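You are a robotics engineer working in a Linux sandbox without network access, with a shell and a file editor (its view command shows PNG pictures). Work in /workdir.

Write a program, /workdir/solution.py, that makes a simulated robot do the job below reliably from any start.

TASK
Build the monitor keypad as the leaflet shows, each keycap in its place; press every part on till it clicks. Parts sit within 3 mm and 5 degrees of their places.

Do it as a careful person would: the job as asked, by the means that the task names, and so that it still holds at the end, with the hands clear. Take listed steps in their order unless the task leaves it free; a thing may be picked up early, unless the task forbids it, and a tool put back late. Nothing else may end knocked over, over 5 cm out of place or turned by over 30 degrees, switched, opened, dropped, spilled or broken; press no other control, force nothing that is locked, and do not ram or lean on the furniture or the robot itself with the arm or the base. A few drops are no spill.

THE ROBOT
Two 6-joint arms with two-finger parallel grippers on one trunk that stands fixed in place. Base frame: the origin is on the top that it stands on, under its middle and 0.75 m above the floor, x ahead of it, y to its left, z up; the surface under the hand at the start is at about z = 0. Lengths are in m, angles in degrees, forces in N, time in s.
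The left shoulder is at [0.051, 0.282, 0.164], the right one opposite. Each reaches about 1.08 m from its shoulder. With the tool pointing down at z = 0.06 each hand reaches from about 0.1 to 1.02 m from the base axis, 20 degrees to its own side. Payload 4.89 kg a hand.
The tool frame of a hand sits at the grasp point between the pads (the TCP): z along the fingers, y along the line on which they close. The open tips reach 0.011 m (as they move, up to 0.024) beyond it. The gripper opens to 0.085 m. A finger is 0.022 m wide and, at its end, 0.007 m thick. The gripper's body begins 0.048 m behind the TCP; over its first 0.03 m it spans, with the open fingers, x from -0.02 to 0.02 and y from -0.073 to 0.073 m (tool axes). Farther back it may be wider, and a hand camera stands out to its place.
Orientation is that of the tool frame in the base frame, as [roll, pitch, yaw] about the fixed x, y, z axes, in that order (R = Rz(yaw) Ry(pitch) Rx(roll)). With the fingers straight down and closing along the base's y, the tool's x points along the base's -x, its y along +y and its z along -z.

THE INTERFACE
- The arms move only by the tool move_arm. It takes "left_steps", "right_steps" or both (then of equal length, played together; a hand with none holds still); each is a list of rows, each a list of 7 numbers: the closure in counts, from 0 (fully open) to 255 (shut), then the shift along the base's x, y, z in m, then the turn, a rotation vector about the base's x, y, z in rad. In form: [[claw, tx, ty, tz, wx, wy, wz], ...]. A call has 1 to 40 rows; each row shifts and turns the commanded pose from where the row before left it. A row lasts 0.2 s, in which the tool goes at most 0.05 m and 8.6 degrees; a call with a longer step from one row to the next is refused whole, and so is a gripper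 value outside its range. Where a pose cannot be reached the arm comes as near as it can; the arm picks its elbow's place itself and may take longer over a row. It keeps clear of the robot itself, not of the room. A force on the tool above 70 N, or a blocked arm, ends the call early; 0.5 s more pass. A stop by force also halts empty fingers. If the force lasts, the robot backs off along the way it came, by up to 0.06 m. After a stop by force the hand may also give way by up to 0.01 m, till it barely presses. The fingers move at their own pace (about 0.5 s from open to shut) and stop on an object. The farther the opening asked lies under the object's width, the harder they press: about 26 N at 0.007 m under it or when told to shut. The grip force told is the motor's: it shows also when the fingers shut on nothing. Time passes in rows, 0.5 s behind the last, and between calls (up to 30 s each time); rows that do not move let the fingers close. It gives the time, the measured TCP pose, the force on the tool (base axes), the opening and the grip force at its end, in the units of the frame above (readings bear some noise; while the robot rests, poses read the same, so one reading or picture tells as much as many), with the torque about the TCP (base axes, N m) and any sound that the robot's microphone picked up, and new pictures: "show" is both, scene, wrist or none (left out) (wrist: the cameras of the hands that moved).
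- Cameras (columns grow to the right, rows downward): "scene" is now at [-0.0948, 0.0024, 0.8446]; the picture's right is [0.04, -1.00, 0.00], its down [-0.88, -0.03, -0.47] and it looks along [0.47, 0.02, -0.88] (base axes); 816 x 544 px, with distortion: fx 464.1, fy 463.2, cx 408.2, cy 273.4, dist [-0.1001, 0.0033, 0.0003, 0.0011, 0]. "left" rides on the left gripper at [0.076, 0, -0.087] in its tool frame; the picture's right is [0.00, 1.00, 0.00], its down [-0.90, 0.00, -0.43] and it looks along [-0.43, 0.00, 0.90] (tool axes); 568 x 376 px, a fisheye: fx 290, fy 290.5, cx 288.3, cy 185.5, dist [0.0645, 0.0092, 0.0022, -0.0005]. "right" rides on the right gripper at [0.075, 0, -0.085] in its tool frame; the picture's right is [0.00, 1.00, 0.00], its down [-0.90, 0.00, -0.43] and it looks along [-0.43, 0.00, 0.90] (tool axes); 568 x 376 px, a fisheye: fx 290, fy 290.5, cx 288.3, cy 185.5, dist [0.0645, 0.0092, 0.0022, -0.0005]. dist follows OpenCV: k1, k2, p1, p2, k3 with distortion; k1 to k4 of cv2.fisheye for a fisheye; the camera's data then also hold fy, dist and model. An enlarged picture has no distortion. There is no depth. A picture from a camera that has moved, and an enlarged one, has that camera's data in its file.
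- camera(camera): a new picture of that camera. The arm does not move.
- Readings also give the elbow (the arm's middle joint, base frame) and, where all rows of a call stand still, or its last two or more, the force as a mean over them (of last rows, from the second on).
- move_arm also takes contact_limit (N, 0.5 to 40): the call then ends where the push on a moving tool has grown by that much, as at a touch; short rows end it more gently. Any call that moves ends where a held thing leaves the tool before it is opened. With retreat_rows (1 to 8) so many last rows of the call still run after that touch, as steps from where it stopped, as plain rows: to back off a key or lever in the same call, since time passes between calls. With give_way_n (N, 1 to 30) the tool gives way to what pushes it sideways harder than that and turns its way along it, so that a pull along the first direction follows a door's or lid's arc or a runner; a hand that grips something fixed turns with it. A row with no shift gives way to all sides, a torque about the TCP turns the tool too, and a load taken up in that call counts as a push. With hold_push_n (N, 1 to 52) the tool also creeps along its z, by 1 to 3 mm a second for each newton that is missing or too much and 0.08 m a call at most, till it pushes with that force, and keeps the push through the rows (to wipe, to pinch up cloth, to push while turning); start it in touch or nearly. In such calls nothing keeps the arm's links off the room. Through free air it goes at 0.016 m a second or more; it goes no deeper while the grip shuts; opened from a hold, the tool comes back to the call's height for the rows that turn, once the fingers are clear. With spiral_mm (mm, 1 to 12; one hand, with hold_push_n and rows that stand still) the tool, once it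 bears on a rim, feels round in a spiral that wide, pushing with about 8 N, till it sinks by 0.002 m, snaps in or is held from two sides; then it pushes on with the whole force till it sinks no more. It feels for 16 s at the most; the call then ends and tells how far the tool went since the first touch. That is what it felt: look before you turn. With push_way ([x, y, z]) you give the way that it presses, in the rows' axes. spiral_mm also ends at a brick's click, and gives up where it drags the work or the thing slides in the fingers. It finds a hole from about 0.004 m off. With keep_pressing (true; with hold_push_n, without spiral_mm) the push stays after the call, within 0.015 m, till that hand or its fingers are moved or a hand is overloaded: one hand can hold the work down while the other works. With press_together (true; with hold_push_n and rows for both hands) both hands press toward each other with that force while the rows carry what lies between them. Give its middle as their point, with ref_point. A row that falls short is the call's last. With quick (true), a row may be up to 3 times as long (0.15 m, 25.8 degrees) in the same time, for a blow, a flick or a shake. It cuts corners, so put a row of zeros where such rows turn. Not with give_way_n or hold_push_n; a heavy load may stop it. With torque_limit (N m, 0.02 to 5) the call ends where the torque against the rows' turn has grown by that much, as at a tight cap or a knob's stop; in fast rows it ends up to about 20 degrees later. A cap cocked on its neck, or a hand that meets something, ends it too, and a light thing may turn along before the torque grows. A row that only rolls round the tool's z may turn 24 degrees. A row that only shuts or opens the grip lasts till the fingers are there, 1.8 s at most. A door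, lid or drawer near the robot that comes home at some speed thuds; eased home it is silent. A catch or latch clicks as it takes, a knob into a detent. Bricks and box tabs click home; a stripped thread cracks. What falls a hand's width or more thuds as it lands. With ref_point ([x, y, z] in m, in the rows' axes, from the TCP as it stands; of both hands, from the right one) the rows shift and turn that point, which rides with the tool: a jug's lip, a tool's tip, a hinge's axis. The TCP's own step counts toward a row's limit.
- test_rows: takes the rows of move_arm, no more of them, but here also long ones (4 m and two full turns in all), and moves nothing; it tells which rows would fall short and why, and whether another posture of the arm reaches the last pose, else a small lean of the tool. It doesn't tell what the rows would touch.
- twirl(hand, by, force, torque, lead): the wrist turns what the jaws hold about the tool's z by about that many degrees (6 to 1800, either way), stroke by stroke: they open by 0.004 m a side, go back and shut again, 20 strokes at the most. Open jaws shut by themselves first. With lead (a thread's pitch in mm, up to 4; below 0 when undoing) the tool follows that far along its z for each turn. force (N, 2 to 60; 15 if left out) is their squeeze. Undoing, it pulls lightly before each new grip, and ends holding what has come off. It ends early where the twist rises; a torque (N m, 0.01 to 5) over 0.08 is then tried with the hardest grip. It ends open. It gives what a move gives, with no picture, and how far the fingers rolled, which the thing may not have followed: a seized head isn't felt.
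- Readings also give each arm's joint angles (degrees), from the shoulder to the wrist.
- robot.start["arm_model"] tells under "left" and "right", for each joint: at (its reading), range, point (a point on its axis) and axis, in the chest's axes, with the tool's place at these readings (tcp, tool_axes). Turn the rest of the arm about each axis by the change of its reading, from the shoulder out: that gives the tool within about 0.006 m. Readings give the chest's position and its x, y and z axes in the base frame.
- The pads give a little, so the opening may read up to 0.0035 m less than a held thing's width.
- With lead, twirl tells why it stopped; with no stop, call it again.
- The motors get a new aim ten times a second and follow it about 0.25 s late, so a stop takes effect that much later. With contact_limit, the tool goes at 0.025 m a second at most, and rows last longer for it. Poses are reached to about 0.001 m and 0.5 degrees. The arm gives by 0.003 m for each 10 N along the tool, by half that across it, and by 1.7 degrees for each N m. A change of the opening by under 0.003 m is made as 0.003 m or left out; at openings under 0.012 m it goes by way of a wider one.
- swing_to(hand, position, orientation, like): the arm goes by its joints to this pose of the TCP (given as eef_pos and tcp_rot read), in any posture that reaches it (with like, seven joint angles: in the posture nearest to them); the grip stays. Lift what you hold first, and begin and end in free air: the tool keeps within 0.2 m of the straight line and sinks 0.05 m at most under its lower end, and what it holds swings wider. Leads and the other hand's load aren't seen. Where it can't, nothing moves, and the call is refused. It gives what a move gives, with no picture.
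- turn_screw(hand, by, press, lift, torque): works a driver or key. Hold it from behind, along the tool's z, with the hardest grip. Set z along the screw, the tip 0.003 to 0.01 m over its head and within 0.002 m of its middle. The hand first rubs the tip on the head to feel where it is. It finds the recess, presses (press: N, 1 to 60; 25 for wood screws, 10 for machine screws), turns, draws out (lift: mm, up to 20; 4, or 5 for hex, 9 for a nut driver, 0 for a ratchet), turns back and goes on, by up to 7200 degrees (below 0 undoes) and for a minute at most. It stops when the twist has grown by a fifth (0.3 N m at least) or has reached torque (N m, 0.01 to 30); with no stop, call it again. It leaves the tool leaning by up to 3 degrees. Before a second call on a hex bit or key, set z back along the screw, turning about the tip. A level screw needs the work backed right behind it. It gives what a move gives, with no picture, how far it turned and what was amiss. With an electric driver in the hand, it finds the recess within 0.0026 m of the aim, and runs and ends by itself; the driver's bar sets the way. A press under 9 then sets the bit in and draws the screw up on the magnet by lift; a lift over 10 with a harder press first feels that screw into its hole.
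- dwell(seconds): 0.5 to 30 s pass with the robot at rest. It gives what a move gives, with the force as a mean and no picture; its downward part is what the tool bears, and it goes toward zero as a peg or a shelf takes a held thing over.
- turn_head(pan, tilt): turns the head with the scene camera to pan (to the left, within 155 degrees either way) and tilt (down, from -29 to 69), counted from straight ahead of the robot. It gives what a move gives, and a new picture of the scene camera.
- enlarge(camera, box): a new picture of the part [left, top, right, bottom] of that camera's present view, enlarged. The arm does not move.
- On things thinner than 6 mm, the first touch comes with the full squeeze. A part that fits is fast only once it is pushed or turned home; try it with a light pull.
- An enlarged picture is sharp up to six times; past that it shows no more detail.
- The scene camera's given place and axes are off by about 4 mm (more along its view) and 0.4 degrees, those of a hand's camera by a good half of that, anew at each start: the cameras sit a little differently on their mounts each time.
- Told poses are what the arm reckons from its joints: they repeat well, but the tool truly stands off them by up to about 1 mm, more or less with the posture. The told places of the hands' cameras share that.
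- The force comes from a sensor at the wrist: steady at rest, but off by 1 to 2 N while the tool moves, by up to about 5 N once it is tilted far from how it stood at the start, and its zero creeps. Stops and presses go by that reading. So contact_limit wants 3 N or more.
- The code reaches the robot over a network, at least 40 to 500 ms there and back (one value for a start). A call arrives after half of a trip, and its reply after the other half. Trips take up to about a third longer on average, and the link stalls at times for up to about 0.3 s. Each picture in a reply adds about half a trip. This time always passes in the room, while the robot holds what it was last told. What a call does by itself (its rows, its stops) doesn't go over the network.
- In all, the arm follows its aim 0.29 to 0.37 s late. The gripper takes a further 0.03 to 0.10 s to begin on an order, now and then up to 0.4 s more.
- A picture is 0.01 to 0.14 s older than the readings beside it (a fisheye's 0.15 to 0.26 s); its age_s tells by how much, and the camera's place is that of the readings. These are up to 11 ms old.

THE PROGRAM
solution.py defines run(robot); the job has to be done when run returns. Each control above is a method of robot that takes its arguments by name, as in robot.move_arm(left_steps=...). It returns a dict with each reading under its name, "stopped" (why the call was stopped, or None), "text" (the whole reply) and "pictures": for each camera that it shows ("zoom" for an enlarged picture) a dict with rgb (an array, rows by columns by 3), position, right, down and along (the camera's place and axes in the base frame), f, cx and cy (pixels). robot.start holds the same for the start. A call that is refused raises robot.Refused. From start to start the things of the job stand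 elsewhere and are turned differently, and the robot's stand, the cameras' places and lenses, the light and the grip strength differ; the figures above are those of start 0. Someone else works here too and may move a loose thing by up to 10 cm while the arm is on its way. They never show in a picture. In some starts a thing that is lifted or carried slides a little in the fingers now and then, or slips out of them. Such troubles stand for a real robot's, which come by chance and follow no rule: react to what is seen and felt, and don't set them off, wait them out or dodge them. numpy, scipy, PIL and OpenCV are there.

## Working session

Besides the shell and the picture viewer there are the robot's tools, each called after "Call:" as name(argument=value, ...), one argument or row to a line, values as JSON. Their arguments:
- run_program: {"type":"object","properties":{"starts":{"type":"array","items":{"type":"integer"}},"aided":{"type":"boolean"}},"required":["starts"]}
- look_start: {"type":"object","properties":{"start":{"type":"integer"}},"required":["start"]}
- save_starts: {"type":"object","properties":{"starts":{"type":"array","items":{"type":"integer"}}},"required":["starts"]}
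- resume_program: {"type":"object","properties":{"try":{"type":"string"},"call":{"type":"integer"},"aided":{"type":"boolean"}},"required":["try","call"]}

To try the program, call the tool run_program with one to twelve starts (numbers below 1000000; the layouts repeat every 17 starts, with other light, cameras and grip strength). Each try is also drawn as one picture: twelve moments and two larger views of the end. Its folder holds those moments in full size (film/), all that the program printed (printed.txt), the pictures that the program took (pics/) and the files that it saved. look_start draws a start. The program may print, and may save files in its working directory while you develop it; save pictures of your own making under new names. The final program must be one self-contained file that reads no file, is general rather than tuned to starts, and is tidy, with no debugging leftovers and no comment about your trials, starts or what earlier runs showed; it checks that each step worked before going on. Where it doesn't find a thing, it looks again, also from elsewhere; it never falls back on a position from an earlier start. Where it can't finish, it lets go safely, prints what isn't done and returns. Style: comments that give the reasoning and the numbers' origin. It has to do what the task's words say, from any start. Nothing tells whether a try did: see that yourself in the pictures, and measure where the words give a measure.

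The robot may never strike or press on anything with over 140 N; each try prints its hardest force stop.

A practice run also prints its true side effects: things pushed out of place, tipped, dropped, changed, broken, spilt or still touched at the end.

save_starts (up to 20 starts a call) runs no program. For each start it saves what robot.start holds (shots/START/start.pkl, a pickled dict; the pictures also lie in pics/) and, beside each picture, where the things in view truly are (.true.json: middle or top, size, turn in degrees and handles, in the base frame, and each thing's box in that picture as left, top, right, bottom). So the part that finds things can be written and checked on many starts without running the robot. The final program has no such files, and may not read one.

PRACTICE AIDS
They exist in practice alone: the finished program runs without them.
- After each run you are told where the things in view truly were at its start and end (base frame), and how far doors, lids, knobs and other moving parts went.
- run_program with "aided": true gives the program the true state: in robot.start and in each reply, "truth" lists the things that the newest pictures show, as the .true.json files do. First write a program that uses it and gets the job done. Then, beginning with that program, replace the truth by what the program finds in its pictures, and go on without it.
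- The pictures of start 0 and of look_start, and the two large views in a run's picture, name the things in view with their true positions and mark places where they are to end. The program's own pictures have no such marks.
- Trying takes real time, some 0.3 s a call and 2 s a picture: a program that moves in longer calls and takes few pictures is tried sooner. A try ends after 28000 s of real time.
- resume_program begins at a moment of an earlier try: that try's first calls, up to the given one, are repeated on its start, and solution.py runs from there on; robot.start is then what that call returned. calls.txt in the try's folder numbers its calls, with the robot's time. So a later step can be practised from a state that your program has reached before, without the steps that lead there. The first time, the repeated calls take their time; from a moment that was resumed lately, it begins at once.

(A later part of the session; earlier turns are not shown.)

```bash
cd /workdir; cat src/50_room.py
```

```text
# ---------------------------------------------------------------- keeping clear, and choosing grips

# A hand may lean about its closing line from 25 degrees with the camera low to 45 with it high.
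LEANS = (-25, -12, 0, 15, 30, 45)
ROOMY = 0.6  # the crowding at a quarter of the wanted gap


@functools.lru_cache
def hand_points(opening):
    """Points on the fingers, their links, the body and the camera, in the frame of the fingertips."""
    points = []
    for height in (0, 3, 6, 9, 13, 17, 24, 32, 42, 60, 80):
        half = np.interp(height, (6, 20, 42), (11, 13, 20))
        back = np.interp(height, (3, 6, 42), (7.5, 14, 48))
        points += [(x, side * (opening / 2 + y), -height) for side in (-1, 1)
                   for x in np.linspace(-half, half, 7) for y in np.linspace(0, back, 3)]
    points += [(x, y, -height) for height in (100, 150, 250) for x in (-40, 0, 40) for y in (-60, 0, 60)]
    points += [(x, y, -height) for height in (100, 145) for x in (60, 100) for y in (-25, 25)]
    return np.array(points)


class Room:
    """Where the fixed things stand, and where the parts were last seen."""

    def __init__(self, case):
        self.case, self.heaps, self.loose, self.mounted = case, [], [], []

    def levels(self, point, reach=0.0):
        """The heights of the surfaces under a point or within reach of it, the highest first."""
        x, y, _ = apply(inverse(self.case), point)
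        tops = [s.levels[1] for s in [TABLE, BOARD, CASE] + NEST + HOLDERS
                if s.distance(np.array([x, y, np.mean(s.levels)])) < reach]
        return self.case[2, 3] + np.array(sorted(tops, reverse=True))

    def fixed_parts(self):
        return [Part(step.kind, self.case @ step.seat) for step in self.mounted]

    def settled(self, part, view):
        """The part's pose, given that it rests on something, and mostly upright. That is surer
        than the depth and tilt that a picture gives."""
        shape, rot = part.shape, part.place[:3, :3]
        upright = angle(rot[:, 2], Z) < 7
        if upright:
            rot = swing(rot[:, 2], Z) @ rot
        below = ((shape.corners - shape.middle) @ rot[2]).min()
        heights = self.levels(part.middle, 12) - below
        height = heights[np.abs(heights - part.middle[2]).argmin()]
        if abs(height - part.middle[2]) > 4:
            height = part.middle[2]
        place = pose(rot, view.on_level(view.project(part.middle), height) - rot @ shape.middle)
        if upright:
            place, _ = fit_edges([view], shape, place, prior=(place, [5, 5, 0.05, 0.02, 0.02, 5]))
        return place

    def obstacles(self, but=None):
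        """Rows of: body, pose, the gap wanted, and its weight. Board and table are sunk by most
        of that gap, as the tips go down nearly to them; the cloth gives way."""
        found = [(s, self.case, 4, 1) for s in [CASE, box("steel", (9, 9, 12), (SHAFT, 0, 0))] + NEST + HOLDERS]
        found += [(floor, shifted(self.case, -3.5 * Z), 4, 1) for floor in (BOARD, TABLE)]
        found += [(LEAFLET, self.case, 16, 1)] + [(heap, pose(), 20, 0.15) for heap in self.heaps]
        return found + [(p.shape, p.place, 4, 1) for p in self.loose + self.fixed_parts() if p is not but]

    def crowding(self, grips, but=None):
        """For each grip, 0 where all wanted gaps are kept and 1 or more at a touch.
        Nothing overhangs, so the way straight down to a free pose is free as well."""
        points = np.array([apply(grip.place, hand_points(grip.opening)) for grip in grips])
        total = np.zeros(len(grips))
        for body, place, gap, weight in self.obstacles(but):
            local = apply(inverse(place), points)
            close = ((local > body.corners.min(0) - gap) & (local < body.corners.max(0) + gap)).all(-1)
            distance = np.full(close.shape, float(gap))
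            distance[close] = np.minimum(body.distance(local[close]), gap)
            total += weight * (1 - distance.min(1) / gap) ** 2
        return total

    def free_spot(self, wish, but):
        """An open place on the board, near the wished one."""
        spots = apply(self.case, [(x, y, BOARD_TOP + 5) for x in range(-280, 281, 10) for y in range(-120, 81, 10)])
        gaps = np.min([body.distance(apply(inverse(place), spots))
                       for body, place, *_ in self.obstacles(but) if body not in (BOARD, TABLE)], axis=0)
        return spots[np.argmax(np.minimum(gaps, 45) - 0.08 * np.linalg.norm(spots - wish, axis=1))] - 5 * Z

    def back_from_leaflet(self, place):
        """The pose, drawn back to where the camera can swing round without meeting the leaflet."""
        beyond = apply(inverse(self.case), place[:3, 3])[1] - 100
        return shifted(place, -max(beyond, 0) * self.case[:3, 1])

    def sight(self, view):
        """The parts that a view shows, but for the leaflet's drawings and those that are mounted."""
        back, found = inverse(self.case), []
        for kind, point in colour_spots(view, PLATE + BOARD_TOP + 7):
            if point[0] < 80 or LEAFLET.hides(apply(back, [point]), apply(back, view.eye))[0]:
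                continue
            level = self.levels(point)[0]
            point = view.on_level(view.project(point), level + 7)
            found.append(Part(kind, *recognise(view, SHAPES[kind], point, 8, level, 2, 1.2, 20)))
        fixed = self.fixed_parts()
        return [p for p in best_of(found)
                if not any(f.near(p.middle, 12) and (f.kind == p.kind or p.merit < 0.15) for f in fixed)]

    def note(self, parts):
        """Takes in fresh sightings in place of the older ones of the same things."""
        self.loose = best_of(parts) + [old for old in self.loose if not any(
            new.near(old.middle, 20 if new.kind == old.kind else 10) for new in parts)]


class Grip:
    """A pose of the fingertips, the opening to come down with, and the lean to set down with."""

    def __init__(self, place, opening, cost=0.0, lean=None):
        self.place, self.opening, self.cost, self.lean = place, opening, cost, lean


def mounting_grips(part, offset):
    """Square grips from above on a part that stands upright, `offset` along the pads from its middle."""
    if angle(part.place[:3, 2], Z) > 1:
        return
    width, _, tips = GRIPS[part.kind]
    count = min(part.shape.symmetry, 12)
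    for k in range(count):
        rot = part.place[:3, :3] @ pointing_down(360 * k / count)
        yield Grip(pose(rot, part.place[:3, 3] + tips * Z + offset * rot[:, 0]), max(width + 4, 22))


def shifting_grips(part):
    """Grips for moving a part that is hemmed in or has fallen over. Changing the lean between
    taking and setting down turns it toward upright; from 25 degrees it drops onto its foot."""
    up, corners = part.place[:3, 2], apply(part.place, part.shape.corners)
    centre = apply(part.place, GRIPS[part.kind][1] * Z)
    faces = [np.cross(up, Z) + 1e-6 * X] if part.kind == "knob" else [part.place[:3, 0], part.place[:3, 1]]
    yaws = [heading(f) + quarter for f in faces for quarter in (-90, 90)]
    yaws += list(range(0, 360, 15)) if angle(up, Z) < 30 else []
    for yaw, lean, offset in itertools.product(yaws, LEANS, (0, -4, 4, -7, 7)):
        rot = pointing_down(yaw) @ turn(Y, lean)
        line = rot[:, 1]
        askew = min(min(angle(f, line), angle(f, -line)) for f in faces)
        askew *= part.kind != "knob" or angle(up, Z) > 30
        tilt = np.degrees(np.arctan2(np.cross(up, Z) @ line, up[2]))
        wanted = tilt if part.kind == "display" else tilt - np.clip(tilt, -10, 10)
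        last_lean = np.clip(lean + wanted, LEANS[0], LEANS[-1]) if abs(tilt) > 3 else lean
        spin = turn(line, last_lean - lean)
        # The tips go as far past the middle of the gripped faces as the floor allows, both times.
        depth = 4.0
        for now, body in ((rot, corners - centre), (spin @ rot, (corners - centre) @ spin.T)):
            room = -body[:, 2].min() - 0.6 + offset * now[2, 0] - 11 * abs(now[2, 0])
            depth = min(depth, room / -now[2, 2])
        if depth < 0.7:
            continue
        span = (corners - centre) @ line
        left_over = angle(spin @ up, Z)
        cost = (max(left_over - (0 if part.kind == "display" else 15), 0) / 40 + askew / 30
                + (abs(lean) + abs(last_lean)) / 200 + abs(offset) / 30 - depth / 20)
        at = centre + offset * rot[:, 0] + depth * rot[:, 2] + line * (span.min() + span.max()) / 2
        yield Grip(pose(rot, at), 2 * np.ceil(np.ptp(span) / 2 + 2.5), cost, last_lean)
```

```bash
cd /workdir; cat src/60_job.py
```

```text
# ---------------------------------------------------------------- the job

LOOKING, CARRYING = 85.0, 60.0  # heights of the fingertips; the finished keypad is 43 mm high
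UPRIGHT_IN_HAND = pointing_down(0)
PRESS_LIMIT = 22.0              # N; the parts click at 12 to 16


class Setback(Exception):
    """Something that calls for another look and another attempt."""


class Job:
    def __init__(self, robot):
        self.robot, self.hands = robot, [Hand(robot, side) for side in ("left", "right")]
        self.room = None
        self.hand = None        # the hand that is out over the board; the other one is parked
        self.carried = None     # the part in it, with its pose in the hand's frame
        self.scene_error = np.zeros(3)
        self.stale = False      # whether something has moved since the last survey
        self.misses = []        # sightings that a closer look did not bear out
        self.blocked = []       # grips at which the fingers met something

    # ------------------------------------------------------------ moving about

    def way(self, target, height):
        ends = [shifted(p, max(height - p[2, 3], 0) * Z) for p in (self.hand.pose, target)]
        return [ends[0], *map(self.room.back_from_leaflet, ends), ends[1], target]

    def travel(self, target, height=LOOKING):
        if not self.hand.go(*self.way(target, height)):
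            raise Setback("stopped on the way: " + self.hand.now["stopped"])
        if np.linalg.norm(self.hand.pose[:3, 3] - target[:3, 3]) > 4:
            raise Setback("the arm fell short")

    def use(self, hand):
        """Parks the hand that is out, unless it is this one."""
        if self.hand not in (None, hand):
            self.travel(self.hand.parking)
        self.hand = hand
        if hand is not None and hand.case is not None:
            self.room.case = hand.case

    # ------------------------------------------------------------ finding things

    def scene_views(self, pan=0):
        """Six enlarged pictures that together show the work top."""
        self.use(None)
        lens = self.robot.turn_head(pan=pan, tilt=62)["pictures"]["scene"]
        size, views = np.array(lens["rgb"].shape[1::-1]), []
        for point in itertools.product((480, 220), (290, 0, -290), (10,)):
            x, y, z = apply(inverse(camera_pose(lens)), point)
            flat = np.array([x, y]) / z
            pixel = lens["f"] * flat * (1 + lens["dist"][0] * flat @ flat) + [lens["cx"], lens["cy"]]
            pixel = np.clip(pixel, size / 8, size * 7 / 8)
            zoom = self.robot.enlarge(camera="scene", box=[int(v) for v in (*(pixel - size / 8), *(pixel + size / 8))])
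            picture = zoom["pictures"]["zoom"]
            views.append(View(picture, told=shifted(camera_pose(picture), -self.scene_error)))
        board = board_colour(np.vstack([view.rgb for view in views]))
        if board is None:
            raise Setback("the board is not in sight")
        for view in views:
            view.board = board
        return views

    def survey(self, views):
        self.room.heaps, self.room.loose = find_heaps(views), []
        self.room.note([part for view in views for part in self.room.sight(view)])
        self.stale = False

    def sweep(self, kind):
        """Looks over the top with the hands, also into the corners that the shoulders hide."""
        for hand in self.hands:
            self.use(hand)
            for x, y in ((330, 230), (330, 60)):
                above = pose(pointing_down(-90 * hand.sign), (x, y * hand.sign, 170))
                hand.claw = 0
                if hand.reaches(*self.way(above, LOOKING)):
                    self.travel(above)
                    for dx, dy in itertools.product((-170, 0, 170), (-30, 90)):
                        self.room.note(self.room.sight(hand.look(above[:3, 3] + (dx, dy * hand.sign, -160), 230)))
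            if self.best_sighting(kind)[0] > 0.15:
                return

    def best_sighting(self, kind):
        def trust(part):
            doubts = sum(miss.kind == kind and miss.near(part.middle, 15) for miss in self.misses)
            return part.merit * 0.3 ** doubts

        return max([(0, None)] + [(trust(p), p) for p in self.room.loose if p.kind == kind], key=lambda t: t[0])

    def seek(self, kind):
        if self.stale or self.best_sighting(kind)[0] < 0.04:
            self.survey(self.scene_views())
        if self.best_sighting(kind)[0] < 0.04:
            self.sweep(kind)
        part = self.best_sighting(kind)[1]
        if part is None:
            raise Setback("it is nowhere in sight")
        return part

    def set_up(self, pan):
        """Finds the case and the parts, and brings each hand, its camera and the case into one frame."""
        views = self.scene_views(pan)
        score, rough = find_case(views)
        if score < 0.55:
            raise Setback("the case is not in sight")
        self.room = Room(rough)
        for hand in self.hands[::-1]:
            self.use(hand)
            self.calibrate_hand()
        error = (rough[:3, 3] - self.room.case[:3, 3]) * (1, 1, 0)
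        self.scene_error = self.scene_error + error
        for view in views:
            view.told = shifted(view.told, -error)
            view.set_mount(np.eye(4))
        self.survey(views)

    def calibrate_hand(self):
        hand, views = self.hand, []
        case, hand.mount, hand.claw = self.room.case, np.eye(4), SHUT * 2 // 3
        across = heading(case[:3, 0]) + 90
        across = hand.easy_yaw(case[:3, 3]) + wrap(across - hand.easy_yaw(case[:3, 3]), 180)
        for yaw in (across, across + 90 * hand.sign, across - 90 * hand.sign):
            rot = pointing_down(yaw)
            self.travel(pose(rot, case[:3, 3] + 51 * Z - 20 * rot[:, 0]), CARRYING)
            views.append(hand.look(case[:3, 3], 230))
            if len(views) == 1:
                seen, _ = align_plate(views[0], case, 24)
                middle = views[0].on_level(views[0].project(seen[:3, 3]), case[2, 3])
                case = pose(turn(Z, heading(seen[:3, 0])), middle)
        hand.claw = SHUT
        self.travel(pose(rot, apply(case, (SLOT + 5, 0, 6))), CARRYING)
        case[2, 3] = hand.touch(case[2, 3] - 6)
        hand.go(shifted(hand.pose, 30 * Z))
        hand.mount, case, error = calibrate(views, case)
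        if error > 0.35 or abs(case[2, 3] - PLATE) > 4:
            raise Setback("the case does not look as it should")
        hand.case = self.room.case = case
        hand.board = board_colour(views[0].rgb)

    # ------------------------------------------------------------ taking a part

    def look_at(self, part):
        """Goes over the part with a hand that can reach it, and finds it and its neighbours anew."""
        side = part.middle[1] - self.room.case[1, 3] + (110 * self.hand.sign if self.hand else 0)
        for hand in self.hands if side > 0 else self.hands[::-1]:
            self.use(hand)
            hand.claw = 0
            above = [pose(pointing_down(hand.easy_yaw(part.middle) + yaw), (*part.middle[:2], LOOKING))
                     for yaw in (0, 60, -60, 120, -120)]
            above = next((p for p in above if not self.room.crowding([Grip(p, 86)])[0] > ROOMY
                          and hand.reaches(*self.way(p, LOOKING), shifted(p, -75 * Z))), None)
            if above is not None:
                break
        else:
            self.misses.append(part)
            raise Setback("it lies out of reach")
        self.travel(above)
        view = hand.look(part.middle, 130)
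        self.room.loose.remove(part)
        around = self.room.sight(view)
        self.room.note(around)
        near = min([p.middle for p in around if p.kind == part.kind and p.merit > 0.1] or [part.middle],
                   key=lambda middle: np.linalg.norm(middle - part.middle))
        found = Part(part.kind, *recognise(view, part.shape, near, 12, self.room.levels(near)[0]))
        if found.merit < 0.07 or any(p.fit > found.fit and p.kind != found.kind and p.near(found.middle, 10)
                                     for p in around):
            self.misses.append(part)
            self.stale = True
            raise Setback("it is not where it was seen")
        found.place = self.room.settled(found, view)
        self.room.note([found])
        return found, view

    def first_in_reach(self, grips, part, most=np.inf, height=LOOKING):
        """The best of the grips that the arm reaches, if its crowding is below `most`."""
        hand, costs = self.hand, []
        for grip, crowding in zip(grips, self.room.crowding(grips, part) if grips else ()):
            twisted = abs(wrap(split(grip.place[:3, :3], 0)[0] - hand.easy_yaw(part.middle)))
            tried = sum(np.allclose(grip.place, other, atol=4) and angle(grip.place[:3, 1], other[:3, 1]) < 10
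                        for other in self.blocked)
            if crowding + tried < most and twisted < 160:
                costs.append((grip.cost + 2 * crowding + tried + (twisted / 250) ** 2, grip))
        for _, grip in sorted(costs, key=lambda c: c[0])[:25]:
            if hand.reaches(*self.way(grip.place, height)):
                return grip
        return None

    def take(self, part, grip, first_view):
        hand, shape = self.hand, part.shape
        hand.claw = hand.counts(grip.opening)
        self.travel(shifted(grip.place, 25 * Z))
        view = hand.look(part.middle, 60)
        place, edges = fit_edges([first_view, view], shape, part.place, (2.0, 1.4, 1.0, 0.6, 0.4),
                                 (part.place, [4, 4, 4, 6, 6, 6]))
        closer = Part(part.kind, place, Patch(view, shape, part.middle, 4, 2.0).agreement(place), edges)
        if closer.merit < 0.04:
            self.stale = True
            raise Setback("it has moved")
        closer.place = self.room.settled(closer, view)
        spin = turn(Z, rotvec(closer.place[:3, :3] @ part.place[:3, :3].T)[2])
        target = pose(spin, closer.middle) @ shifted(grip.place, -part.middle)
        zero = hand.force[2]
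        if not hand.go(shifted(target, 6 * Z), stride=3, contact_limit=4):
            self.blocked.append(grip.place)
            raise Setback("the fingers met something")
        hand.home_in(target, np.zeros(3), (4, 2, 0))
        hand.ease_off(zero + 2)
        hand.set_opening(0)
        self.room.loose.remove(part)
        held = inverse(hand.pose) @ closer.place
        if hand.width < 8 or grip.lean is None and abs(hand.width - GRIPS[part.kind][0]) > 1.8:
            hand.set_opening(grip.opening)
            self.stale = True
            raise Setback("the fingers did not get it")
        self.carried = Part(part.kind, held if grip.lean is not None else pose(UPRIGHT_IN_HAND, held[:3, 3] * (1, 0, 1)))
        hand.go(shifted(hand.pose, 20 * Z), stride=15, settle=0)

    def set_down(self, lean=0):
        """Puts the carried part on an open place of the board."""
        hand, part = self.hand, self.carried
        spot = self.room.free_spot(np.array([330, 130 * hand.sign, 0]))
        opening, grips = 2 * np.ceil(hand.width / 2 + 4), []
        for yaw in hand.easy_yaw(spot) + np.arange(-135, 136, 45):
            rot = pointing_down(yaw) @ turn(Y, lean)
            points = np.vstack([apply(part.place, part.shape.corners), hand_points(opening)]) @ rot.T
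            at = np.r_[(spot - rot @ part.middle)[:2], spot[2] - points[:, 2].min()]
            grips.append(Grip(pose(rot, at), opening))
        grip = self.first_in_reach(grips, Part(part.kind, pose(at=spot)), height=CARRYING)
        if grip is None:
            raise Setback("there is no place to set it down")
        self.travel(shifted(grip.place, 9 * Z), CARRYING)
        zero = hand.force[2]
        hand.feel_down(1.5, grip.place[2, 3] + 0.3)
        hand.ease_off(zero)
        self.release(opening)
        self.room.note([Part(part.kind, pose(at=spot))])

    def release(self, opening):
        self.hand.set_opening(opening)
        self.carried = None
        self.hand.go(shifted(self.hand.pose, 18 * Z), stride=10)

    def fetch(self, step):
        """Takes a part so that it can be mounted, first moving it into the open or upright if need be."""
        for _ in range(5):
            part, view = self.look_at(self.seek(step.kind))
            grip = (self.first_in_reach(list(mounting_grips(part, step.offset)), part, ROOMY)
                    or self.first_in_reach(list(shifting_grips(part)), part))
            if grip is None:
                raise Setback("no grip on it is in reach")
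            self.take(part, grip, view)
            if grip.lean is None:
                return
            self.set_down(grip.lean)
        raise Setback("it does not come to stand upright")

    # ------------------------------------------------------------ mounting it

    def look_in_hand(self):
        """Finds how the part sits between the pads: it may have rolled as they shut, or slid since."""
        hand, part, fits = self.hand, self.carried, []
        if hand.width < 8:
            raise Setback("it slipped out of the fingers")
        view = hand.look(apply(hand.pose, part.middle), 52)
        for slides, pitches in (((0, -1.5, 1.5), (0,)), ((-3, 0, 3, 5, 7), (-12, 0, 12))):
            for slide, pitch, roll in itertools.product(slides, pitches, (0, -8, 8)):
                guess = (hand.pose @ pose(at=part.middle) @ twist([0, 0, slide, roll, pitch, 0])
                         @ shifted(part.place, -part.middle))
                fits.append(fit_edges([view], part.shape, guess, (1.6, 1.0, 0.6, 0.5), (guess, [2, 2, 1.5, 5, 5, 5])))
            place, edges = max(fits, key=lambda f: f[1])
            if edges > 0.55:
                break
        part.place = inverse(hand.pose) @ place
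        roll, pitch, _ = rotvec(part.place[:3, :3] @ UPRIGHT_IN_HAND.T)
        if edges < 0.4 or abs(roll) > 13 or abs(pitch) > 15:
            raise Setback("it sits badly in the fingers")
        # A pitch of a few degrees is within the picture's error, and the part rights itself from it.
        return pose(twist([0, 0, 0, roll, pitch - np.clip(pitch, -3, 3), 0])[:3, :3] @ UPRIGHT_IN_HAND, part.place[:3, 3])

    def look_at_case(self, end):
        """The case has a millimetre of play in its nest, so its screws are found anew each time."""
        hand = self.hand
        view = hand.look(apply(hand.case, (75 * end, 0, 0)), 70)
        case, edges = fit_edges([view], SCREWS, hand.case, (2.5, 1.6, 1.0, 0.6, 0.4, 0.4),
                                (hand.case, [3, 3, 0.2, 0.05, 0.05, 0.5]))
        if edges > 0.6:
            hand.case = self.room.case = case

    def push_in(self, step):
        """Brings the carried part into its place and pushes. A keycap is only set on its stem."""
        hand = self.hand
        self.travel(hand.case @ shifted(step.seat, (step.travel + 10) * Z) @ inverse(self.carried.place), CARRYING)
        # Where a rim stops it, the picture's error is the likely cause: mostly along the pads.
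        for aside in ((0, 0), (0.7, 0), (-0.7, 0), (0, 0.6), (0, -0.6)):
            held = self.look_in_hand()
            self.look_at_case(step.end)
            home = hand.case @ step.seat @ pose(at=(*aside, 0)) @ inverse(held)
            mouth = shifted(home, step.travel * Z)
            hand.go(shifted(mouth, 8 * Z))
            zero, clicks = hand.force[2], hand.clicks
            hand.home_in(mouth, held[:3, 3], (6, 4, 2))
            hand.feel_down(4 if step.on else PRESS_LIMIT, home[2, 3] - 2, zero)
            if step.on and hand.clicks == clicks:
                hand.feel_down(8, home[2, 3] + 2.8, zero)
            entered = hand.clicks > clicks or hand.pose[2, 3] - home[2, 3] < (3.5 if step.on else 2.0)
            hand.ease_off(zero)
            if entered:
                self.release(hand.width + 6)
                return
            hand.go(shifted(mouth, 10 * Z), stride=5)
        raise Setback("it does not go in")

    def tap_home(self, step):
        """Clicks a part home with the shut fingertips. A switch gives way to about the same force
        as a keycap needs, and would sink under a slow push; a short stroke clicks the cap first."""
        hand = self.hand
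        top = hand.case @ pose(step.seat[:3, :3] @ UPRIGHT_IN_HAND, (step.x + abs(step.offset), 0, step.top))
        hand.set_opening(0)
        hand.go(shifted(top, 7 * Z))
        clicks, height = hand.clicks, hand.touch(top[2, 3] - 5)
        for stroke in (13, 14, 16) if step.on else (10, 11, 12, 13, 15):
            if hand.clicks > clicks or height < top[2, 3] - 4:
                break
            hand.play([hand.row(-stroke * Z), hand.row((stroke + 2) * Z)], 2)
            height = hand.touch(top[2, 3] - 5)
        hand.go(shifted(top, 12 * Z), stride=10)
        hand.set_opening(30)
        return height - top[2, 3]

    def inspect(self, step):
        """The part at its place as the picture shows it."""
        hand, shape = self.hand, SHAPES[step.kind]
        seat = hand.case @ step.seat
        view = hand.look(apply(seat, shape.middle), 60)
        place, edges = max((fit_edges([view], shape, guess, (1.6, 1.0, 0.6, 0.5), (guess, [0.7, 0.7, 3, 4, 4, 3]))
                            for guess in (shifted(seat, rise * Z) for rise in (0, -2, 2, 4))), key=lambda f: f[1])
        return Part(step.kind, place, Patch(view, shape, apply(seat, shape.middle), 6, 2.0).agreement(place), edges)

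    def mount(self, step):
        self.fetch(step)
        clicks = self.hand.clicks
        self.push_in(step)
        if self.hand.clicks == clicks:
            self.tap_home(step)
        part = self.inspect(step)
        if self.hand.clicks == clicks:
            self.stale = True
            self.room.note([part])
            raise Setback("it did not click")
        self.room.mounted.append(step)

    def recover(self):
        """Ends a failed attempt with nothing in the hand."""
        if self.carried and self.hand.width > 8:
            try:
                self.set_down()
            except (Setback, self.robot.Refused):
                self.hand.go(shifted(self.hand.pose, -80 * Z), stride=3, contact_limit=3)
                self.release(self.hand.width + 8)
                self.stale = True
        elif self.carried:
            self.carried, self.stale = None, True

    def attempt(self, name, action, arguments):
        """Tries the action with one argument after the other till it works."""
        for argument in arguments:
            try:
                action(argument)
                return True
            except (Setback, self.robot.Refused) as setback:
                print(f"{name}: {setback}")
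                self.recover()
        return False

    def build(self):
        for hand in self.hands:
            hand.go(shifted(hand.pose, (PARKED - hand.pose[2, 3]) * Z), hand.parking)
        if not self.attempt("case", self.set_up, (0, 8, -8)):
            return
        for step in STEPS:
            if step.on is None or step.on in self.room.mounted:
                self.attempt(step, self.mount, [step] * 8)


def run(robot):
    job = Job(robot)
    try:
        job.build()
    finally:
        job.attempt("parking", job.use, [None] * 2)
    left = [str(step) for step in STEPS if job.room is None or step not in job.room.mounted]
    print("Not done: " + ", ".join(left) if left else "The keypad is built.")
```

```bash
cd /workdir; cat dev/hook.py dev/showlog.py
```

```text
# ---- development only
import pickle, time as _time, traceback
np.set_printoptions(precision=1, suppress=True, linewidth=200)
LOG=[]; OUT=[]; _print=print
def log(*a): OUT.append(' '.join(str(x) for x in a))
def print(*a): log('!!',*a); _print(*a)
def keep(tag,v,items=()):
    LOG.append((tag,dict(rgb=cv2.imencode('.jpg',v.rgb.astype(np.uint8),[cv2.IMWRITE_JPEG_QUALITY,96,cv2.IMWRITE_JPEG_SAMPLING_FACTOR,cv2.IMWRITE_JPEG_SAMPLING_FACTOR_444])[1],told=v.told,pose=v.pose,f=v.f,c=v.centre,board=getattr(v,'board',None)),items))
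def hook(cls,name,after=None,before=None):
    f=getattr(cls,name)
    def g(self,*a,**k):
        if before: before(self,*a,**k)
        r=f(self,*a,**k)
        if after: after(self,r,*a,**k)
        return r
    setattr(cls,name,g)
S={'calls':0,'trace':None}
def _look(h,v,*a): S['view']=v; keep('look',v,[])
hook(Hand,'look',_look)
def _play(h,r,*a,**k):
    S['calls']+=1
    if h.now['stopped']: log('   STOP',h.now['stopped'],h.pose[:3,3],h.force,'w %.1f'%h.width)
    if h.now.get('heard') and h.now['heard']!='snap': log('   HEARD',h.now['heard'])
    if S['trace'] is not None: S['trace'].append((h.pose[2,3],h.force[2],h.now.get('heard')))
hook(Hand,'play',_play)
def tag(t,items): LOG[-1]=(t,LOG[-1][1],items)
def pd(p): return '%s %s tilt %.0f fit %.2f merit %.2f'%(p.kind,p.middle,angle(p.place[:3,2],Z),p.fit,p.merit)
def _sv(j,r,views):
    for v in views: keep('tile',v,[])
    log('survey t=%.0f'%j.hands[0].now['time_s'],' '.join('%s(%.0f,%.0f)%.2f'%(p.kind[:2],*p.middle[:2],p.merit) for p in j.room.loose),'heaps',len(j.room.heaps))
hook(Job,'survey',_sv)
_cal=calibrate
def calibrate(v,c):
    r=_cal(v,c); log('calib',r[0][:3,3],rotvec(r[0][:3,:3]),r[1][:3,3],'%.1f err %.2f'%(heading(r[1][:3,0]),r[2])); return r
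hook(Job,'mount',before=lambda j,s: log('==',s,'picture',len(LOG)))
def _la(j,r,p): tag('wide',[(r[0].kind,r[0].place)]); log('  ',j.hand.side,'sees',pd(r[0]),'off',r[0].middle[:2]-p.middle[:2])
hook(Job,'look_at',_la)
_settled=Room.settled
def settled(room,part,view):
    r=_settled(room,part,view); S['settle']=(part.fit,part.merit,apply(r,part.shape.middle)-part.middle,angle(part.place[:3,2],Z)); tag('close',[(part.kind,r)]); return r
Room.settled=settled
def _tk0(j,p,g,v):
    if g.lean is not None: log('   shifting grip: yaw %.0f lean %.0f -> %.0f cost %.2f crowd %.2f open %d'%(split(g.place[:3,:3],0)[0],np.degrees(np.arcsin(g.place[2,0])),g.lean,g.cost,j.room.crowding([g],p)[0],g.opening))
    S['crowd']=j.room.crowding([g],p)[0]
hook(Job,'take',lambda j,r,p,g,v: log('   took w %.1f crowd %.2f held'%(j.hand.width,S['crowd']),j.carried.place[:3,3],'close fit %.2f %.2f settle %s tilt %.1f'%S['settle']),_tk0)
hook(Job,'set_down',lambda j,r,*a: log('   set down at',j.hand.pose[:3,3]))
_fe=fit_edges
def fit_edges(*a,**k):
    r=_fe(*a,**k); S['best']=max(S.get('best',0),r[1]); return r
_lih=Job.look_in_hand
def look_in_hand(j):
    S['best']=0; before=j.carried.place[:3,3].copy()
    try: return _lih(j)
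    finally:
        p=j.carried
        if j.hand.width>8: tag('hand',[(p.kind,j.hand.pose@p.place)])
        log('   in hand d',p.place[:3,3]-before,'rot',rotvec(p.place[:3,:3]@UPRIGHT_IN_HAND.T),'edges %.2f w %.1f'%(S['best'],j.hand.width))
Job.look_in_hand=look_in_hand
def tr(ref): 
    t=S['trace']; S['trace']=None; return ' '.join('%.1f:%.0f%s'%(z-ref,f,'*' if h else '') for z,f,h in t if f>1.5 or h)
def _pi0(j,s): S['trace']=[]
def _pi1(j,r,s): log('   push',tr(j.hand.case[2,3]+s.seat[2,3]+S['heldz']))
hook(Job,'look_at_case',lambda j,r,e: S.update(heldz=j.carried.place[2,3]))
hook(Job,'push_in',_pi1,_pi0)
hook(Job,'tap_home',lambda j,r,s: log('   tap -> %.1f'%r,tr(j.hand.case[2,3]+s.top)),_pi0)
def _in(j,p,s):
    tag('after',[(p.kind,p.place)]); d=inverse(j.hand.case@s.seat)@p.place; log('   inspect',d[:3,3],rotvec(d[:3,:3]),'fit %.2f merit %.2f'%(p.fit,p.merit))
hook(Job,'inspect',_in)
_run=run
def run(robot):
    t0=_time.process_time()
    try: _run(robot)
    finally:
        _print('cpu %.0f s'%(_time.process_time()-t0))
        pickle.dump(LOG,open('log.pkl','wb')); open('log.txt','w').write('\n'.join(OUT)+'\n')
import sys; sys.path.insert(0,'/workdir/dev')
from vis import *
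g=loadsrc('39'); globals().update(g)
def mkview(p):
    rgb=cv2.imdecode(p['rgb'],1); t=p['told']
    v=View(dict(rgb=rgb,right=t[:3,0],down=t[:3,1],along=t[:3,2],position=t[:3,3]/1000,f=p['f'],cx=p['c'][0],cy=p['c'][1]))
    v.set_mount(inverse(v.told)@p['pose']); return v
WELLS=[-22+19.1*k for k in range(4)]
SH=dict(SHAPES); SH['case']=Shape([mark('dark',0.1,circle(4.0,(x,y),16)) for x in(-75,75) for y in(-17,17)]+[mark('dark',0,rectangle(16.1,at=(x,0))) for x in WELLS]+[mark('dark',0,rectangle(12,4.4,(-56,0)))])
if __name__=='__main__':
    L=pickle.load(open(sys.argv[1]+'/log.pkl','rb')); size=int(sys.argv[2]); cols=int(sys.argv[3]); sel=sys.argv[4:]
    ims=[]
    for i,(tag,p,items) in enumerate(L):
        if tag in sel or str(i) in sel:
            v=mkview(p); im=draw(g,v,[(SH[k],T) for k,T in items],None,size); cv2.putText(im,f'{i} {tag}',(3,14),0,.5,(0,255,255),1); ims.append(im)
    sheet(ims,cols)
```

Call:
run_program(
  starts=[38,40,42,43,45,47],
)

```text
start 38: the program ran to its end; ended at 1155 s after 690 calls; force stops 0; side effects: none; picture: runs/019_start38/film.png
truly, at the start (base frame, m): black key switch middle [0.428, 0.334, 0.007], turned -117.0 degrees; black key switch middle [0.512, -0.047, 0.015], turned 46.0 degrees; black key switch middle [0.307, 0.022, 0.015], turned 118.0 degrees; black key switch middle [0.517, 0.132, 0.015], turned -75.0 degrees; yellow keycap middle [0.314, -0.206, 0.012], turned 107.0 degrees; blue keycap middle [0.471, 0.022, 0.012], turned -101.0 degrees; green keycap middle [0.404, -0.274, 0.012], turned -43.0 degrees; red keycap middle [0.434, -0.128, 0.012], turned 92.0 degrees; blue display module middle [0.309, 0.074, 0.015], turned 86.0 degrees; black volume knob middle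 [0.332, -0.273, 0.015], turned 10.0 degrees; leaflet middle [0.646, -0.005, 0.133], turned -90.0 degrees; bezel clips carton middle [0.688, 0.345, 0.021], turned -96.0 degrees; grey keypad case middle [0.378, -0.005, 0.022], turned -90.0 degrees; feet carton middle [0.688, -0.435, 0.025], turned -83.0 degrees; green kit board middle [0.378, -0.005, 0.008], turned -90.0 degrees; yellow cloth middle [0.404, 0.422, 0.022], its own corners [[0.294, 0.391, 0.001], [0.417, 0.385, 0.001], [0.448, 0.503, 0.001], [0.375, 0.368, 0.022]], 18% lying open
truly, at the end (base frame, m): black key switch middle [0.428, 0.334, 0.007], turned -117.0 degrees; black key switch middle [0.379, -0.021, 0.027], turned -180.0 degrees; black key switch middle [0.379, 0.017, 0.026], turned 90.0 degrees; black key switch middle [0.379, -0.002, 0.026], turned -180.0 degrees; yellow keycap middle [0.379, 0.017, 0.036], turned 0.0 degrees; blue keycap middle [0.379, -0.002, 0.036], turned 90.0 degrees; green keycap middle [0.379, -0.021, 0.036], turned 90.0 degrees; red keycap middle [0.434, -0.128, 0.012], turned 92.0 degrees; blue display module middle [0.378, 0.051, 0.027], turned 90.0 degrees; black volume knob middle [0.379, -0.068, 0.035], turned 99.0 degrees; yellow cloth middle [0.404, 0.422, 0.022], its own corners [[0.294, 0.391, 0.001], [0.417, 0.385, 0.001], [0.448, 0.503, 0.001], [0.375, 0.368, 0.022]], 18% lying open; bezel clips carton middle [0.688, 0.345, 0.021], turned -96.0 degrees; feet carton middle [0.688, -0.435, 0.025], turned -83.0 degrees; hinges carton middle [0.678, 0.465, 0.026], turned -93.0 degrees; ribbons carton middle [0.668, -0.555, 0.025], turned -88.0 degrees
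switch at key 4: it is not where it was seen
switch at key 4: it is not where it was seen
switch at key 4: it is not where it was seen
switch at key 4: it is not where it was seen
switch at key 4: it is not where it was seen
switch at key 4: it is not where it was seen
switch at key 4: it is not where it was seen
switch at key 4: it is not where it was seen
Not done: switch at key 4, red keycap at key 4
cpu 217 s

start 40: the program crashed; ended at 110 s after 56 calls; force stops 0; side effects: kp switch0 is still touched; picture: runs/019_start40/film.png
truly, at the start (base frame, m): black key switch middle [0.355, 0.377, 0.008], turned -147.0 degrees; black key switch middle [0.434, 0.216, 0.015], turned -56.0 degrees; black key switch middle [0.194, 0.214, 0.015], turned -54.0 degrees; black key switch middle [0.402, 0.044, 0.015], turned -97.0 degrees; yellow keycap middle [0.276, -0.156, 0.012], turned 55.0 degrees; blue keycap middle [0.43, 0.132, 0.012], turned -151.0 degrees; green keycap middle [0.333, -0.272, 0.012], turned -82.0 degrees; red keycap middle [0.368, -0.172, 0.012], turned 156.0 degrees; blue display module middle [0.222, 0.086, 0.015], turned -97.0 degrees; black volume knob middle [0.287, -0.217, 0.015], turned -31.0 degrees; bezel clips carton middle [0.638, 0.395, 0.021], turned -96.0 degrees; leaflet middle [0.596, 0.045, 0.133], turned -90.0 degrees; hinges carton middle [0.628, 0.515, 0.026], turned -93.0 degrees; yellow cloth middle [0.354, 0.472, 0.022], its own corners [[0.244, 0.441, 0.001], [0.368, 0.435, 0.001], [0.398, 0.552, 0.001], [0.325, 0.418, 0.022]], 18% lying open; feet carton middle [0.638, -0.385, 0.025], turned -83.0 degrees; grey keypad case middle [0.328, 0.045, 0.022], turned -90.0 degrees
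truly, at the end (base frame, m): black key switch middle [0.449, 0.36, 0.338], turned -90.0 degrees; black key switch middle [0.434, 0.216, 0.015], turned -56.0 degrees; black key switch middle [0.194, 0.214, 0.015], turned -54.0 degrees; black key switch middle [0.402, 0.044, 0.015], turned -97.0 degrees; yellow keycap middle [0.276, -0.156, 0.012], turned 55.0 degrees; blue keycap middle [0.43, 0.132, 0.012], turned -151.0 degrees; green keycap middle [0.333, -0.272, 0.012], turned -82.0 degrees; red keycap middle [0.368, -0.172, 0.012], turned 156.0 degrees; blue display module middle [0.222, 0.086, 0.015], turned -97.0 degrees; black volume knob middle [0.287, -0.217, 0.015], turned -31.0 degrees; yellow cloth middle [0.354, 0.472, 0.022], its own corners [[0.244, 0.441, 0.001], [0.368, 0.435, 0.001], [0.398, 0.552, 0.001], [0.325, 0.418, 0.022]], 18% lying open; feet carton middle [0.638, -0.385, 0.025], turned -83.0 degrees; bezel clips carton middle [0.638, 0.395, 0.021], turned -96.0 degrees; ribbons carton middle [0.618, -0.505, 0.025], turned -88.0 degrees; hinges carton middle [0.628, 0.515, 0.026], turned -93.0 degrees; leaflet middle [0.596, 0.045, 0.133], turned -90.0 degrees
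cpu 13 s
Traceback (most recent call last):
  File "solution.py", line 1417, in run
    try: _run(robot)
         ~~~~^^^^^^^
  File "solution.py", line 1339, in run
    job.build()
    ~~~~~~~~~^^
  File "solution.py", line 1333, in build
    self.attempt(step, self.mount, [step] * 8)
    ~~~~~~~~~~~~^^^^^^^^^^^^^^^^^^^^^^^^^^^^^^
  File "solution.py", line 1319, in attempt
    action(argument)
    ~~~~~~^^^^^^^^^^
  File "solution.py", line 1358, in g
    r=f(self,*a,**k)
  File "solution.py", line 1291, in mount
    self.fetch(step)
    ~~~~~~~~~~^^^^^^
  File "solution.py", line 1205, in fetch
    self.set_down(grip.lean)
    ~~~~~~~~~~~~~^^^^^^^^^^^
  File "solution.py", line 1358, in g
    r=f(self,*a,**k)
  File "solution.py", line 1172, in set_down
    spot = self.room.free_spot(np.array([330, 130 * hand.sign, 0]))
TypeError: Room.free_spot() missing 1 required positional argument: 'but'

start 42: the program crashed; ended at 331 s after 208 calls; force stops 0; side effects: kp display is still touched; picture: runs/019_start42/film.png
truly, at the start (base frame, m): black key switch middle [0.308, 0.261, 0.015], turned -107.0 degrees; black key switch middle [0.427, 0.116, 0.015], turned -175.0 degrees; black key switch middle [0.161, 0.152, 0.015], turned -174.0 degrees; black key switch middle [0.387, 0.189, 0.015], turned 111.0 degrees; yellow keycap middle [0.226, -0.284, 0.012], turned 86.0 degrees; blue keycap middle [0.243, -0.162, 0.012], turned 159.0 degrees; green keycap middle [0.327, -0.333, 0.009], turned -44.0 degrees; red keycap middle [0.422, -0.211, 0.012], turned -107.0 degrees; blue display module middle [0.218, 0.033, 0.015], turned -34.0 degrees; black volume knob middle [0.274, -0.304, 0.015], turned -161.0 degrees; leaflet middle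 [0.549, 0.009, 0.133], turned -90.0 degrees; feet carton middle [0.588, -0.435, 0.025], turned -83.0 degrees; ribbons carton middle [0.568, -0.555, 0.025], turned -88.0 degrees; bezel clips carton middle [0.588, 0.345, 0.021], turned -96.0 degrees; grey keypad case middle [0.278, -0.005, 0.022], turned -90.0 degrees; green kit board middle [0.278, -0.005, 0.008], turned -90.0 degrees
truly, at the end (base frame, m): black key switch middle [0.279, -0.041, 0.027], turned -1.0 degrees; black key switch middle [0.279, -0.003, 0.028], turned 89.0 degrees; black key switch middle [0.279, -0.022, 0.028], turned 0.0 degrees; black key switch middle [0.279, 0.016, 0.028], turned 0.0 degrees; yellow keycap middle [0.226, -0.284, 0.012], turned 86.0 degrees; blue keycap middle [0.243, -0.162, 0.012], turned 159.0 degrees; green keycap middle [0.327, -0.333, 0.009], turned -44.0 degrees; red keycap middle [0.422, -0.211, 0.012], turned -107.0 degrees; blue display module middle [0.452, 0.359, 0.339], turned 90.0 degrees; black volume knob middle [0.274, -0.304, 0.015], turned -161.0 degrees; bezel clips carton middle [0.588, 0.345, 0.021], turned -96.0 degrees; feet carton middle [0.588, -0.435, 0.025], turned -83.0 degrees; hinges carton middle [0.578, 0.465, 0.026], turned -93.0 degrees; yellow cloth middle [0.304, 0.422, 0.022], its own corners [[0.194, 0.391, 0.001], [0.318, 0.385, 0.001], [0.348, 0.502, 0.001], [0.275, 0.368, 0.022]], 18% lying open; ribbons carton middle [0.568, -0.555, 0.025], turned -88.0 degrees
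display: it has moved
cpu 30 s
Traceback (most recent call last):
  File "solution.py", line 1417, in run
    try: _run(robot)
         ~~~~^^^^^^^
  File "solution.py", line 1339, in run
    job.build()
    ~~~~~~~~~^^
  File "solution.py", line 1333, in build
    self.attempt(step, self.mount, [step] * 8)
    ~~~~~~~~~~~~^^^^^^^^^^^^^^^^^^^^^^^^^^^^^^
  File "solution.py", line 1319, in attempt
    action(argument)
    ~~~~~~^^^^^^^^^^
  File "solution.py", line 1358, in g
    r=f(self,*a,**k)
  File "solution.py", line 1291, in mount
    self.fetch(step)
    ~~~~~~~~~~^^^^^^
  File "solution.py", line 1205, in fetch
    self.set_down(grip.lean)
    ~~~~~~~~~~~~~^^^^^^^^^^^
  File "solution.py", line 1358, in g
    r=f(self,*a,**k)
  File "solution.py", line 1172, in set_down
    spot = self.room.free_spot(np.array([330, 130 * hand.sign, 0]))
TypeError: Room.free_spot() missing 1 required positional argument: 'but'

start 43: the program ran to its end; ended at 950 s after 750 calls; force stops 0; side effects: none; picture: runs/019_start43/film.png
truly, at the start (base frame, m): black key switch middle [0.409, 0.304, 0.015], turned 161.0 degrees; black key switch middle [0.379, 0.001, 0.015], turned 2.0 degrees; black key switch middle [0.124, 0.234, 0.015], turned -126.0 degrees; black key switch middle [0.412, 0.009, 0.015], turned 119.0 degrees; yellow keycap middle [0.225, -0.201, 0.012], turned -83.0 degrees; blue keycap middle [0.413, -0.052, 0.012], turned 91.0 degrees; green keycap middle [0.317, -0.256, 0.012], turned 111.0 degrees; red keycap middle [0.293, 0.155, 0.012], turned -157.0 degrees; blue display module middle [0.157, 0.083, 0.015], turned 112.0 degrees; black volume knob middle [0.274, -0.253, 0.015], turned -96.0 degrees; leaflet middle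 [0.546, 0.045, 0.133], turned -90.0 degrees; bezel clips carton middle [0.588, 0.395, 0.021], turned -96.0 degrees; hinges carton middle [0.578, 0.515, 0.026], turned -93.0 degrees; yellow cloth middle [0.304, 0.472, 0.022], its own corners [[0.194, 0.441, 0.001], [0.318, 0.435, 0.001], [0.348, 0.552, 0.001], [0.275, 0.418, 0.022]], 18% lying open; feet carton middle [0.588, -0.385, 0.025], turned -83.0 degrees; grey keypad case middle [0.278, 0.045, 0.022], turned -90.0 degrees
truly, at the end (base frame, m): black key switch middle [0.279, 0.029, 0.027], turned -90.0 degrees; black key switch middle [0.279, 0.067, 0.027], turned -90.0 degrees; black key switch middle [0.124, 0.234, 0.015], turned -126.0 degrees; black key switch middle [0.279, 0.048, 0.026], turned 0.0 degrees; yellow keycap middle [0.279, 0.067, 0.036], turned -180.0 degrees; blue keycap middle [0.279, 0.048, 0.036], turned 0.0 degrees; green keycap middle [0.279, 0.029, 0.036], turned 180.0 degrees; red keycap middle [0.293, 0.155, 0.012], turned -157.0 degrees; blue display module middle [0.279, 0.101, 0.028], turned -90.0 degrees; black volume knob middle [0.279, -0.018, 0.035], turned -18.0 degrees; feet carton middle [0.588, -0.385, 0.025], turned -83.0 degrees; bezel clips carton middle [0.588, 0.395, 0.021], turned -96.0 degrees; ribbons carton middle [0.568, -0.505, 0.025], turned -88.0 degrees; yellow cloth middle [0.304, 0.472, 0.022], its own corners [[0.194, 0.441, 0.001], [0.318, 0.435, 0.001], [0.348, 0.552, 0.001], [0.275, 0.418, 0.022]], 18% lying open; hinges carton middle [0.578, 0.515, 0.026], turned -93.0 degrees; leaflet middle [0.546, 0.045, 0.133], turned -90.0 degrees
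switch at key 3: it lies out of reach
switch at key 4: it lies out of reach
switch at key 4: it lies out of reach
switch at key 4: it lies out of reach
switch at key 4: it is not where it was seen
switch at key 4: it lies out of reach
switch at key 4: it lies out of reach
switch at key 4: it lies out of reach
switch at key 4: it lies out of reach
Not done: switch at key 4, red keycap at key 4
cpu 193 s

start 45: the program crashed; ended at 383 s after 253 calls; force stops 0; side effects: kp yellow is still touched; picture: runs/019_start45/film.png
truly, at the start (base frame, m): black key switch middle [0.294, 0.275, 0.008], turned -23.0 degrees; black key switch middle [0.445, -0.025, 0.015], turned -150.0 degrees; black key switch middle [0.259, 0.08, 0.015], turned -178.0 degrees; black key switch middle [0.421, 0.011, 0.015], turned -72.0 degrees; yellow keycap middle [0.251, -0.3, 0.012], turned -135.0 degrees; blue keycap middle [0.369, 0.081, 0.012], turned -167.0 degrees; green keycap middle [0.43, -0.278, 0.012], turned 46.0 degrees; red keycap middle [0.304, 0.068, 0.012], turned 62.0 degrees; blue display module middle [0.234, -0.039, 0.015], turned -174.0 degrees; black volume knob middle [0.301, -0.333, 0.015], turned 78.0 degrees; leaflet middle [0.598, -0.031, 0.133], turned -89.0 degrees; bezel clips carton middle [0.638, 0.295, 0.021], turned -96.0 degrees; feet carton middle [0.638, -0.485, 0.025], turned -83.0 degrees; hinges carton middle [0.628, 0.415, 0.026], turned -93.0 degrees; grey keypad case middle [0.328, -0.055, 0.022], turned -90.0 degrees; yellow cloth middle [0.354, 0.372, 0.022], its own corners [[0.244, 0.341, 0.001], [0.368, 0.335, 0.001], [0.398, 0.452, 0.001], [0.325, 0.318, 0.022]], 18% lying open
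truly, at the end (base frame, m): black key switch middle [0.329, -0.091, 0.027], turned 90.0 degrees; black key switch middle [0.329, -0.072, 0.028], turned 0.0 degrees; black key switch middle [0.329, -0.034, 0.028], turned 180.0 degrees; black key switch middle [0.329, -0.053, 0.029], turned -90.0 degrees; yellow keycap middle [0.452, 0.362, 0.333], turned 6.0 degrees; blue keycap middle [0.369, 0.081, 0.012], turned -167.0 degrees; green keycap middle [0.43, -0.278, 0.012], turned 46.0 degrees; red keycap middle [0.304, 0.068, 0.012], turned 62.0 degrees; blue display module middle [0.329, 0.0, 0.028], turned 90.0 degrees; black volume knob middle [0.301, -0.333, 0.015], turned 78.0 degrees; yellow cloth middle [0.354, 0.372, 0.022], its own corners [[0.244, 0.341, 0.001], [0.368, 0.335, 0.001], [0.398, 0.452, 0.001], [0.325, 0.318, 0.022]], 18% lying open; hinges carton middle [0.628, 0.415, 0.026], turned -93.0 degrees; bezel clips carton middle [0.638, 0.295, 0.021], turned -96.0 degrees; feet carton middle [0.638, -0.485, 0.025], turned -83.0 degrees; ribbons carton middle [0.618, -0.605, 0.025], turned -88.0 degrees
switch at key 3: it has moved
cpu 32 s
Traceback (most recent call last):
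  File "solution.py", line 1417, in run
    try: _run(robot)
         ~~~~^^^^^^^
  File "solution.py", line 1339, in run
    job.build()
    ~~~~~~~~~^^
  File "solution.py", line 1333, in build
    self.attempt(step, self.mount, [step] * 8)
    ~~~~~~~~~~~~^^^^^^^^^^^^^^^^^^^^^^^^^^^^^^
  File "solution.py", line 1319, in attempt
    action(argument)
    ~~~~~~^^^^^^^^^^
  File "solution.py", line 1358, in g
    r=f(self,*a,**k)
  File "solution.py", line 1291, in mount
    self.fetch(step)
    ~~~~~~~~~~^^^^^^
  File "solution.py", line 1205, in fetch
    self.set_down(grip.lean)
    ~~~~~~~~~~~~~^^^^^^^^^^^
  File "solution.py", line 1358, in g
    r=f(self,*a,**k)
  File "solution.py", line 1172, in set_down
    spot = self.room.free_spot(np.array([330, 130 * hand.sign, 0]))
TypeError: Room.free_spot() missing 1 required positional argument: 'but'

start 47: the program crashed; ended at 241 s after 145 calls; force stops 0; side effects: kp switch3 is still touched; picture: runs/019_start47/film.png
truly, at the start (base frame, m): black key switch middle [0.357, 0.252, 0.015], turned -156.0 degrees; black key switch middle [0.492, -0.016, 0.015], turned 101.0 degrees; black key switch middle [0.259, 0.132, 0.015], turned 94.0 degrees; black key switch middle [0.418, 0.19, 0.017], turned 69.0 degrees; yellow keycap middle [0.321, -0.317, 0.012], turned 164.0 degrees; blue keycap middle [0.437, -0.093, 0.012], turned 25.0 degrees; green keycap middle [0.424, -0.266, 0.012], turned -46.0 degrees; red keycap middle [0.375, -0.223, 0.012], turned -173.0 degrees; blue display module middle [0.292, -0.025, 0.015], turned 43.0 degrees; black volume knob middle [0.294, -0.272, 0.015], turned 81.0 degrees; leaflet middle [0.646, -0.005, 0.133], turned -90.0 degrees; feet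 carton middle [0.688, -0.435, 0.025], turned -83.0 degrees; ribbons carton middle [0.668, -0.555, 0.025], turned -88.0 degrees; bezel clips carton middle [0.688, 0.345, 0.021], turned -96.0 degrees; grey keypad case middle [0.378, -0.005, 0.022], turned -90.0 degrees; green kit board middle [0.378, -0.005, 0.008], turned -90.0 degrees
truly, at the end (base frame, m): black key switch middle [0.379, -0.003, 0.028], turned 0.0 degrees; black key switch middle [0.492, -0.016, 0.015], turned 101.0 degrees; black key switch middle [0.379, 0.016, 0.028], turned 0.0 degrees; black key switch middle [0.453, 0.36, 0.34], turned 89.0 degrees; yellow keycap middle [0.321, -0.317, 0.012], turned 164.0 degrees; blue keycap middle [0.437, -0.093, 0.012], turned 25.0 degrees; green keycap middle [0.424, -0.266, 0.012], turned -46.0 degrees; red keycap middle [0.375, -0.223, 0.012], turned -173.0 degrees; blue display module middle [0.292, -0.025, 0.015], turned 43.0 degrees; black volume knob middle [0.294, -0.272, 0.015], turned 81.0 degrees; yellow cloth middle [0.404, 0.422, 0.022], its own corners [[0.294, 0.391, 0.001], [0.417, 0.385, 0.001], [0.448, 0.503, 0.001], [0.375, 0.368, 0.022]], 18% lying open; bezel clips carton middle [0.688, 0.345, 0.021], turned -96.0 degrees; feet carton middle [0.688, -0.435, 0.025], turned -83.0 degrees; hinges carton middle [0.678, 0.465, 0.026], turned -93.0 degrees; ribbons carton middle [0.668, -0.555, 0.025], turned -88.0 degrees
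switch at key 2: stopped on the way: stopped in row 4 (left hand): the held thing left the tool; the commanded pose is now the measured one
cpu 26 s
Traceback (most recent call last):
  File "solution.py", line 1417, in run
    try: _run(robot)
         ~~~~^^^^^^^
  File "solution.py", line 1339, in run
    job.build()
    ~~~~~~~~~^^
  File "solution.py", line 1333, in build
    self.attempt(step, self.mount, [step] * 8)
    ~~~~~~~~~~~~^^^^^^^^^^^^^^^^^^^^^^^^^^^^^^
  File "solution.py", line 1319, in attempt
    action(argument)
    ~~~~~~^^^^^^^^^^
  File "solution.py", line 1358, in g
    r=f(self,*a,**k)
  File "solution.py", line 1291, in mount
    self.fetch(step)
    ~~~~~~~~~~^^^^^^
  File "solution.py", line 1205, in fetch
    self.set_down(grip.lean)
    ~~~~~~~~~~~~~^^^^^^^^^^^
  File "solution.py", line 1358, in g
    r=f(self,*a,**k)
  File "solution.py", line 1172, in set_down
    spot = self.room.free_spot(np.array([330, 130 * hand.sign, 0]))
TypeError: Room.free_spot() missing 1 required positional argument: 'but'
```

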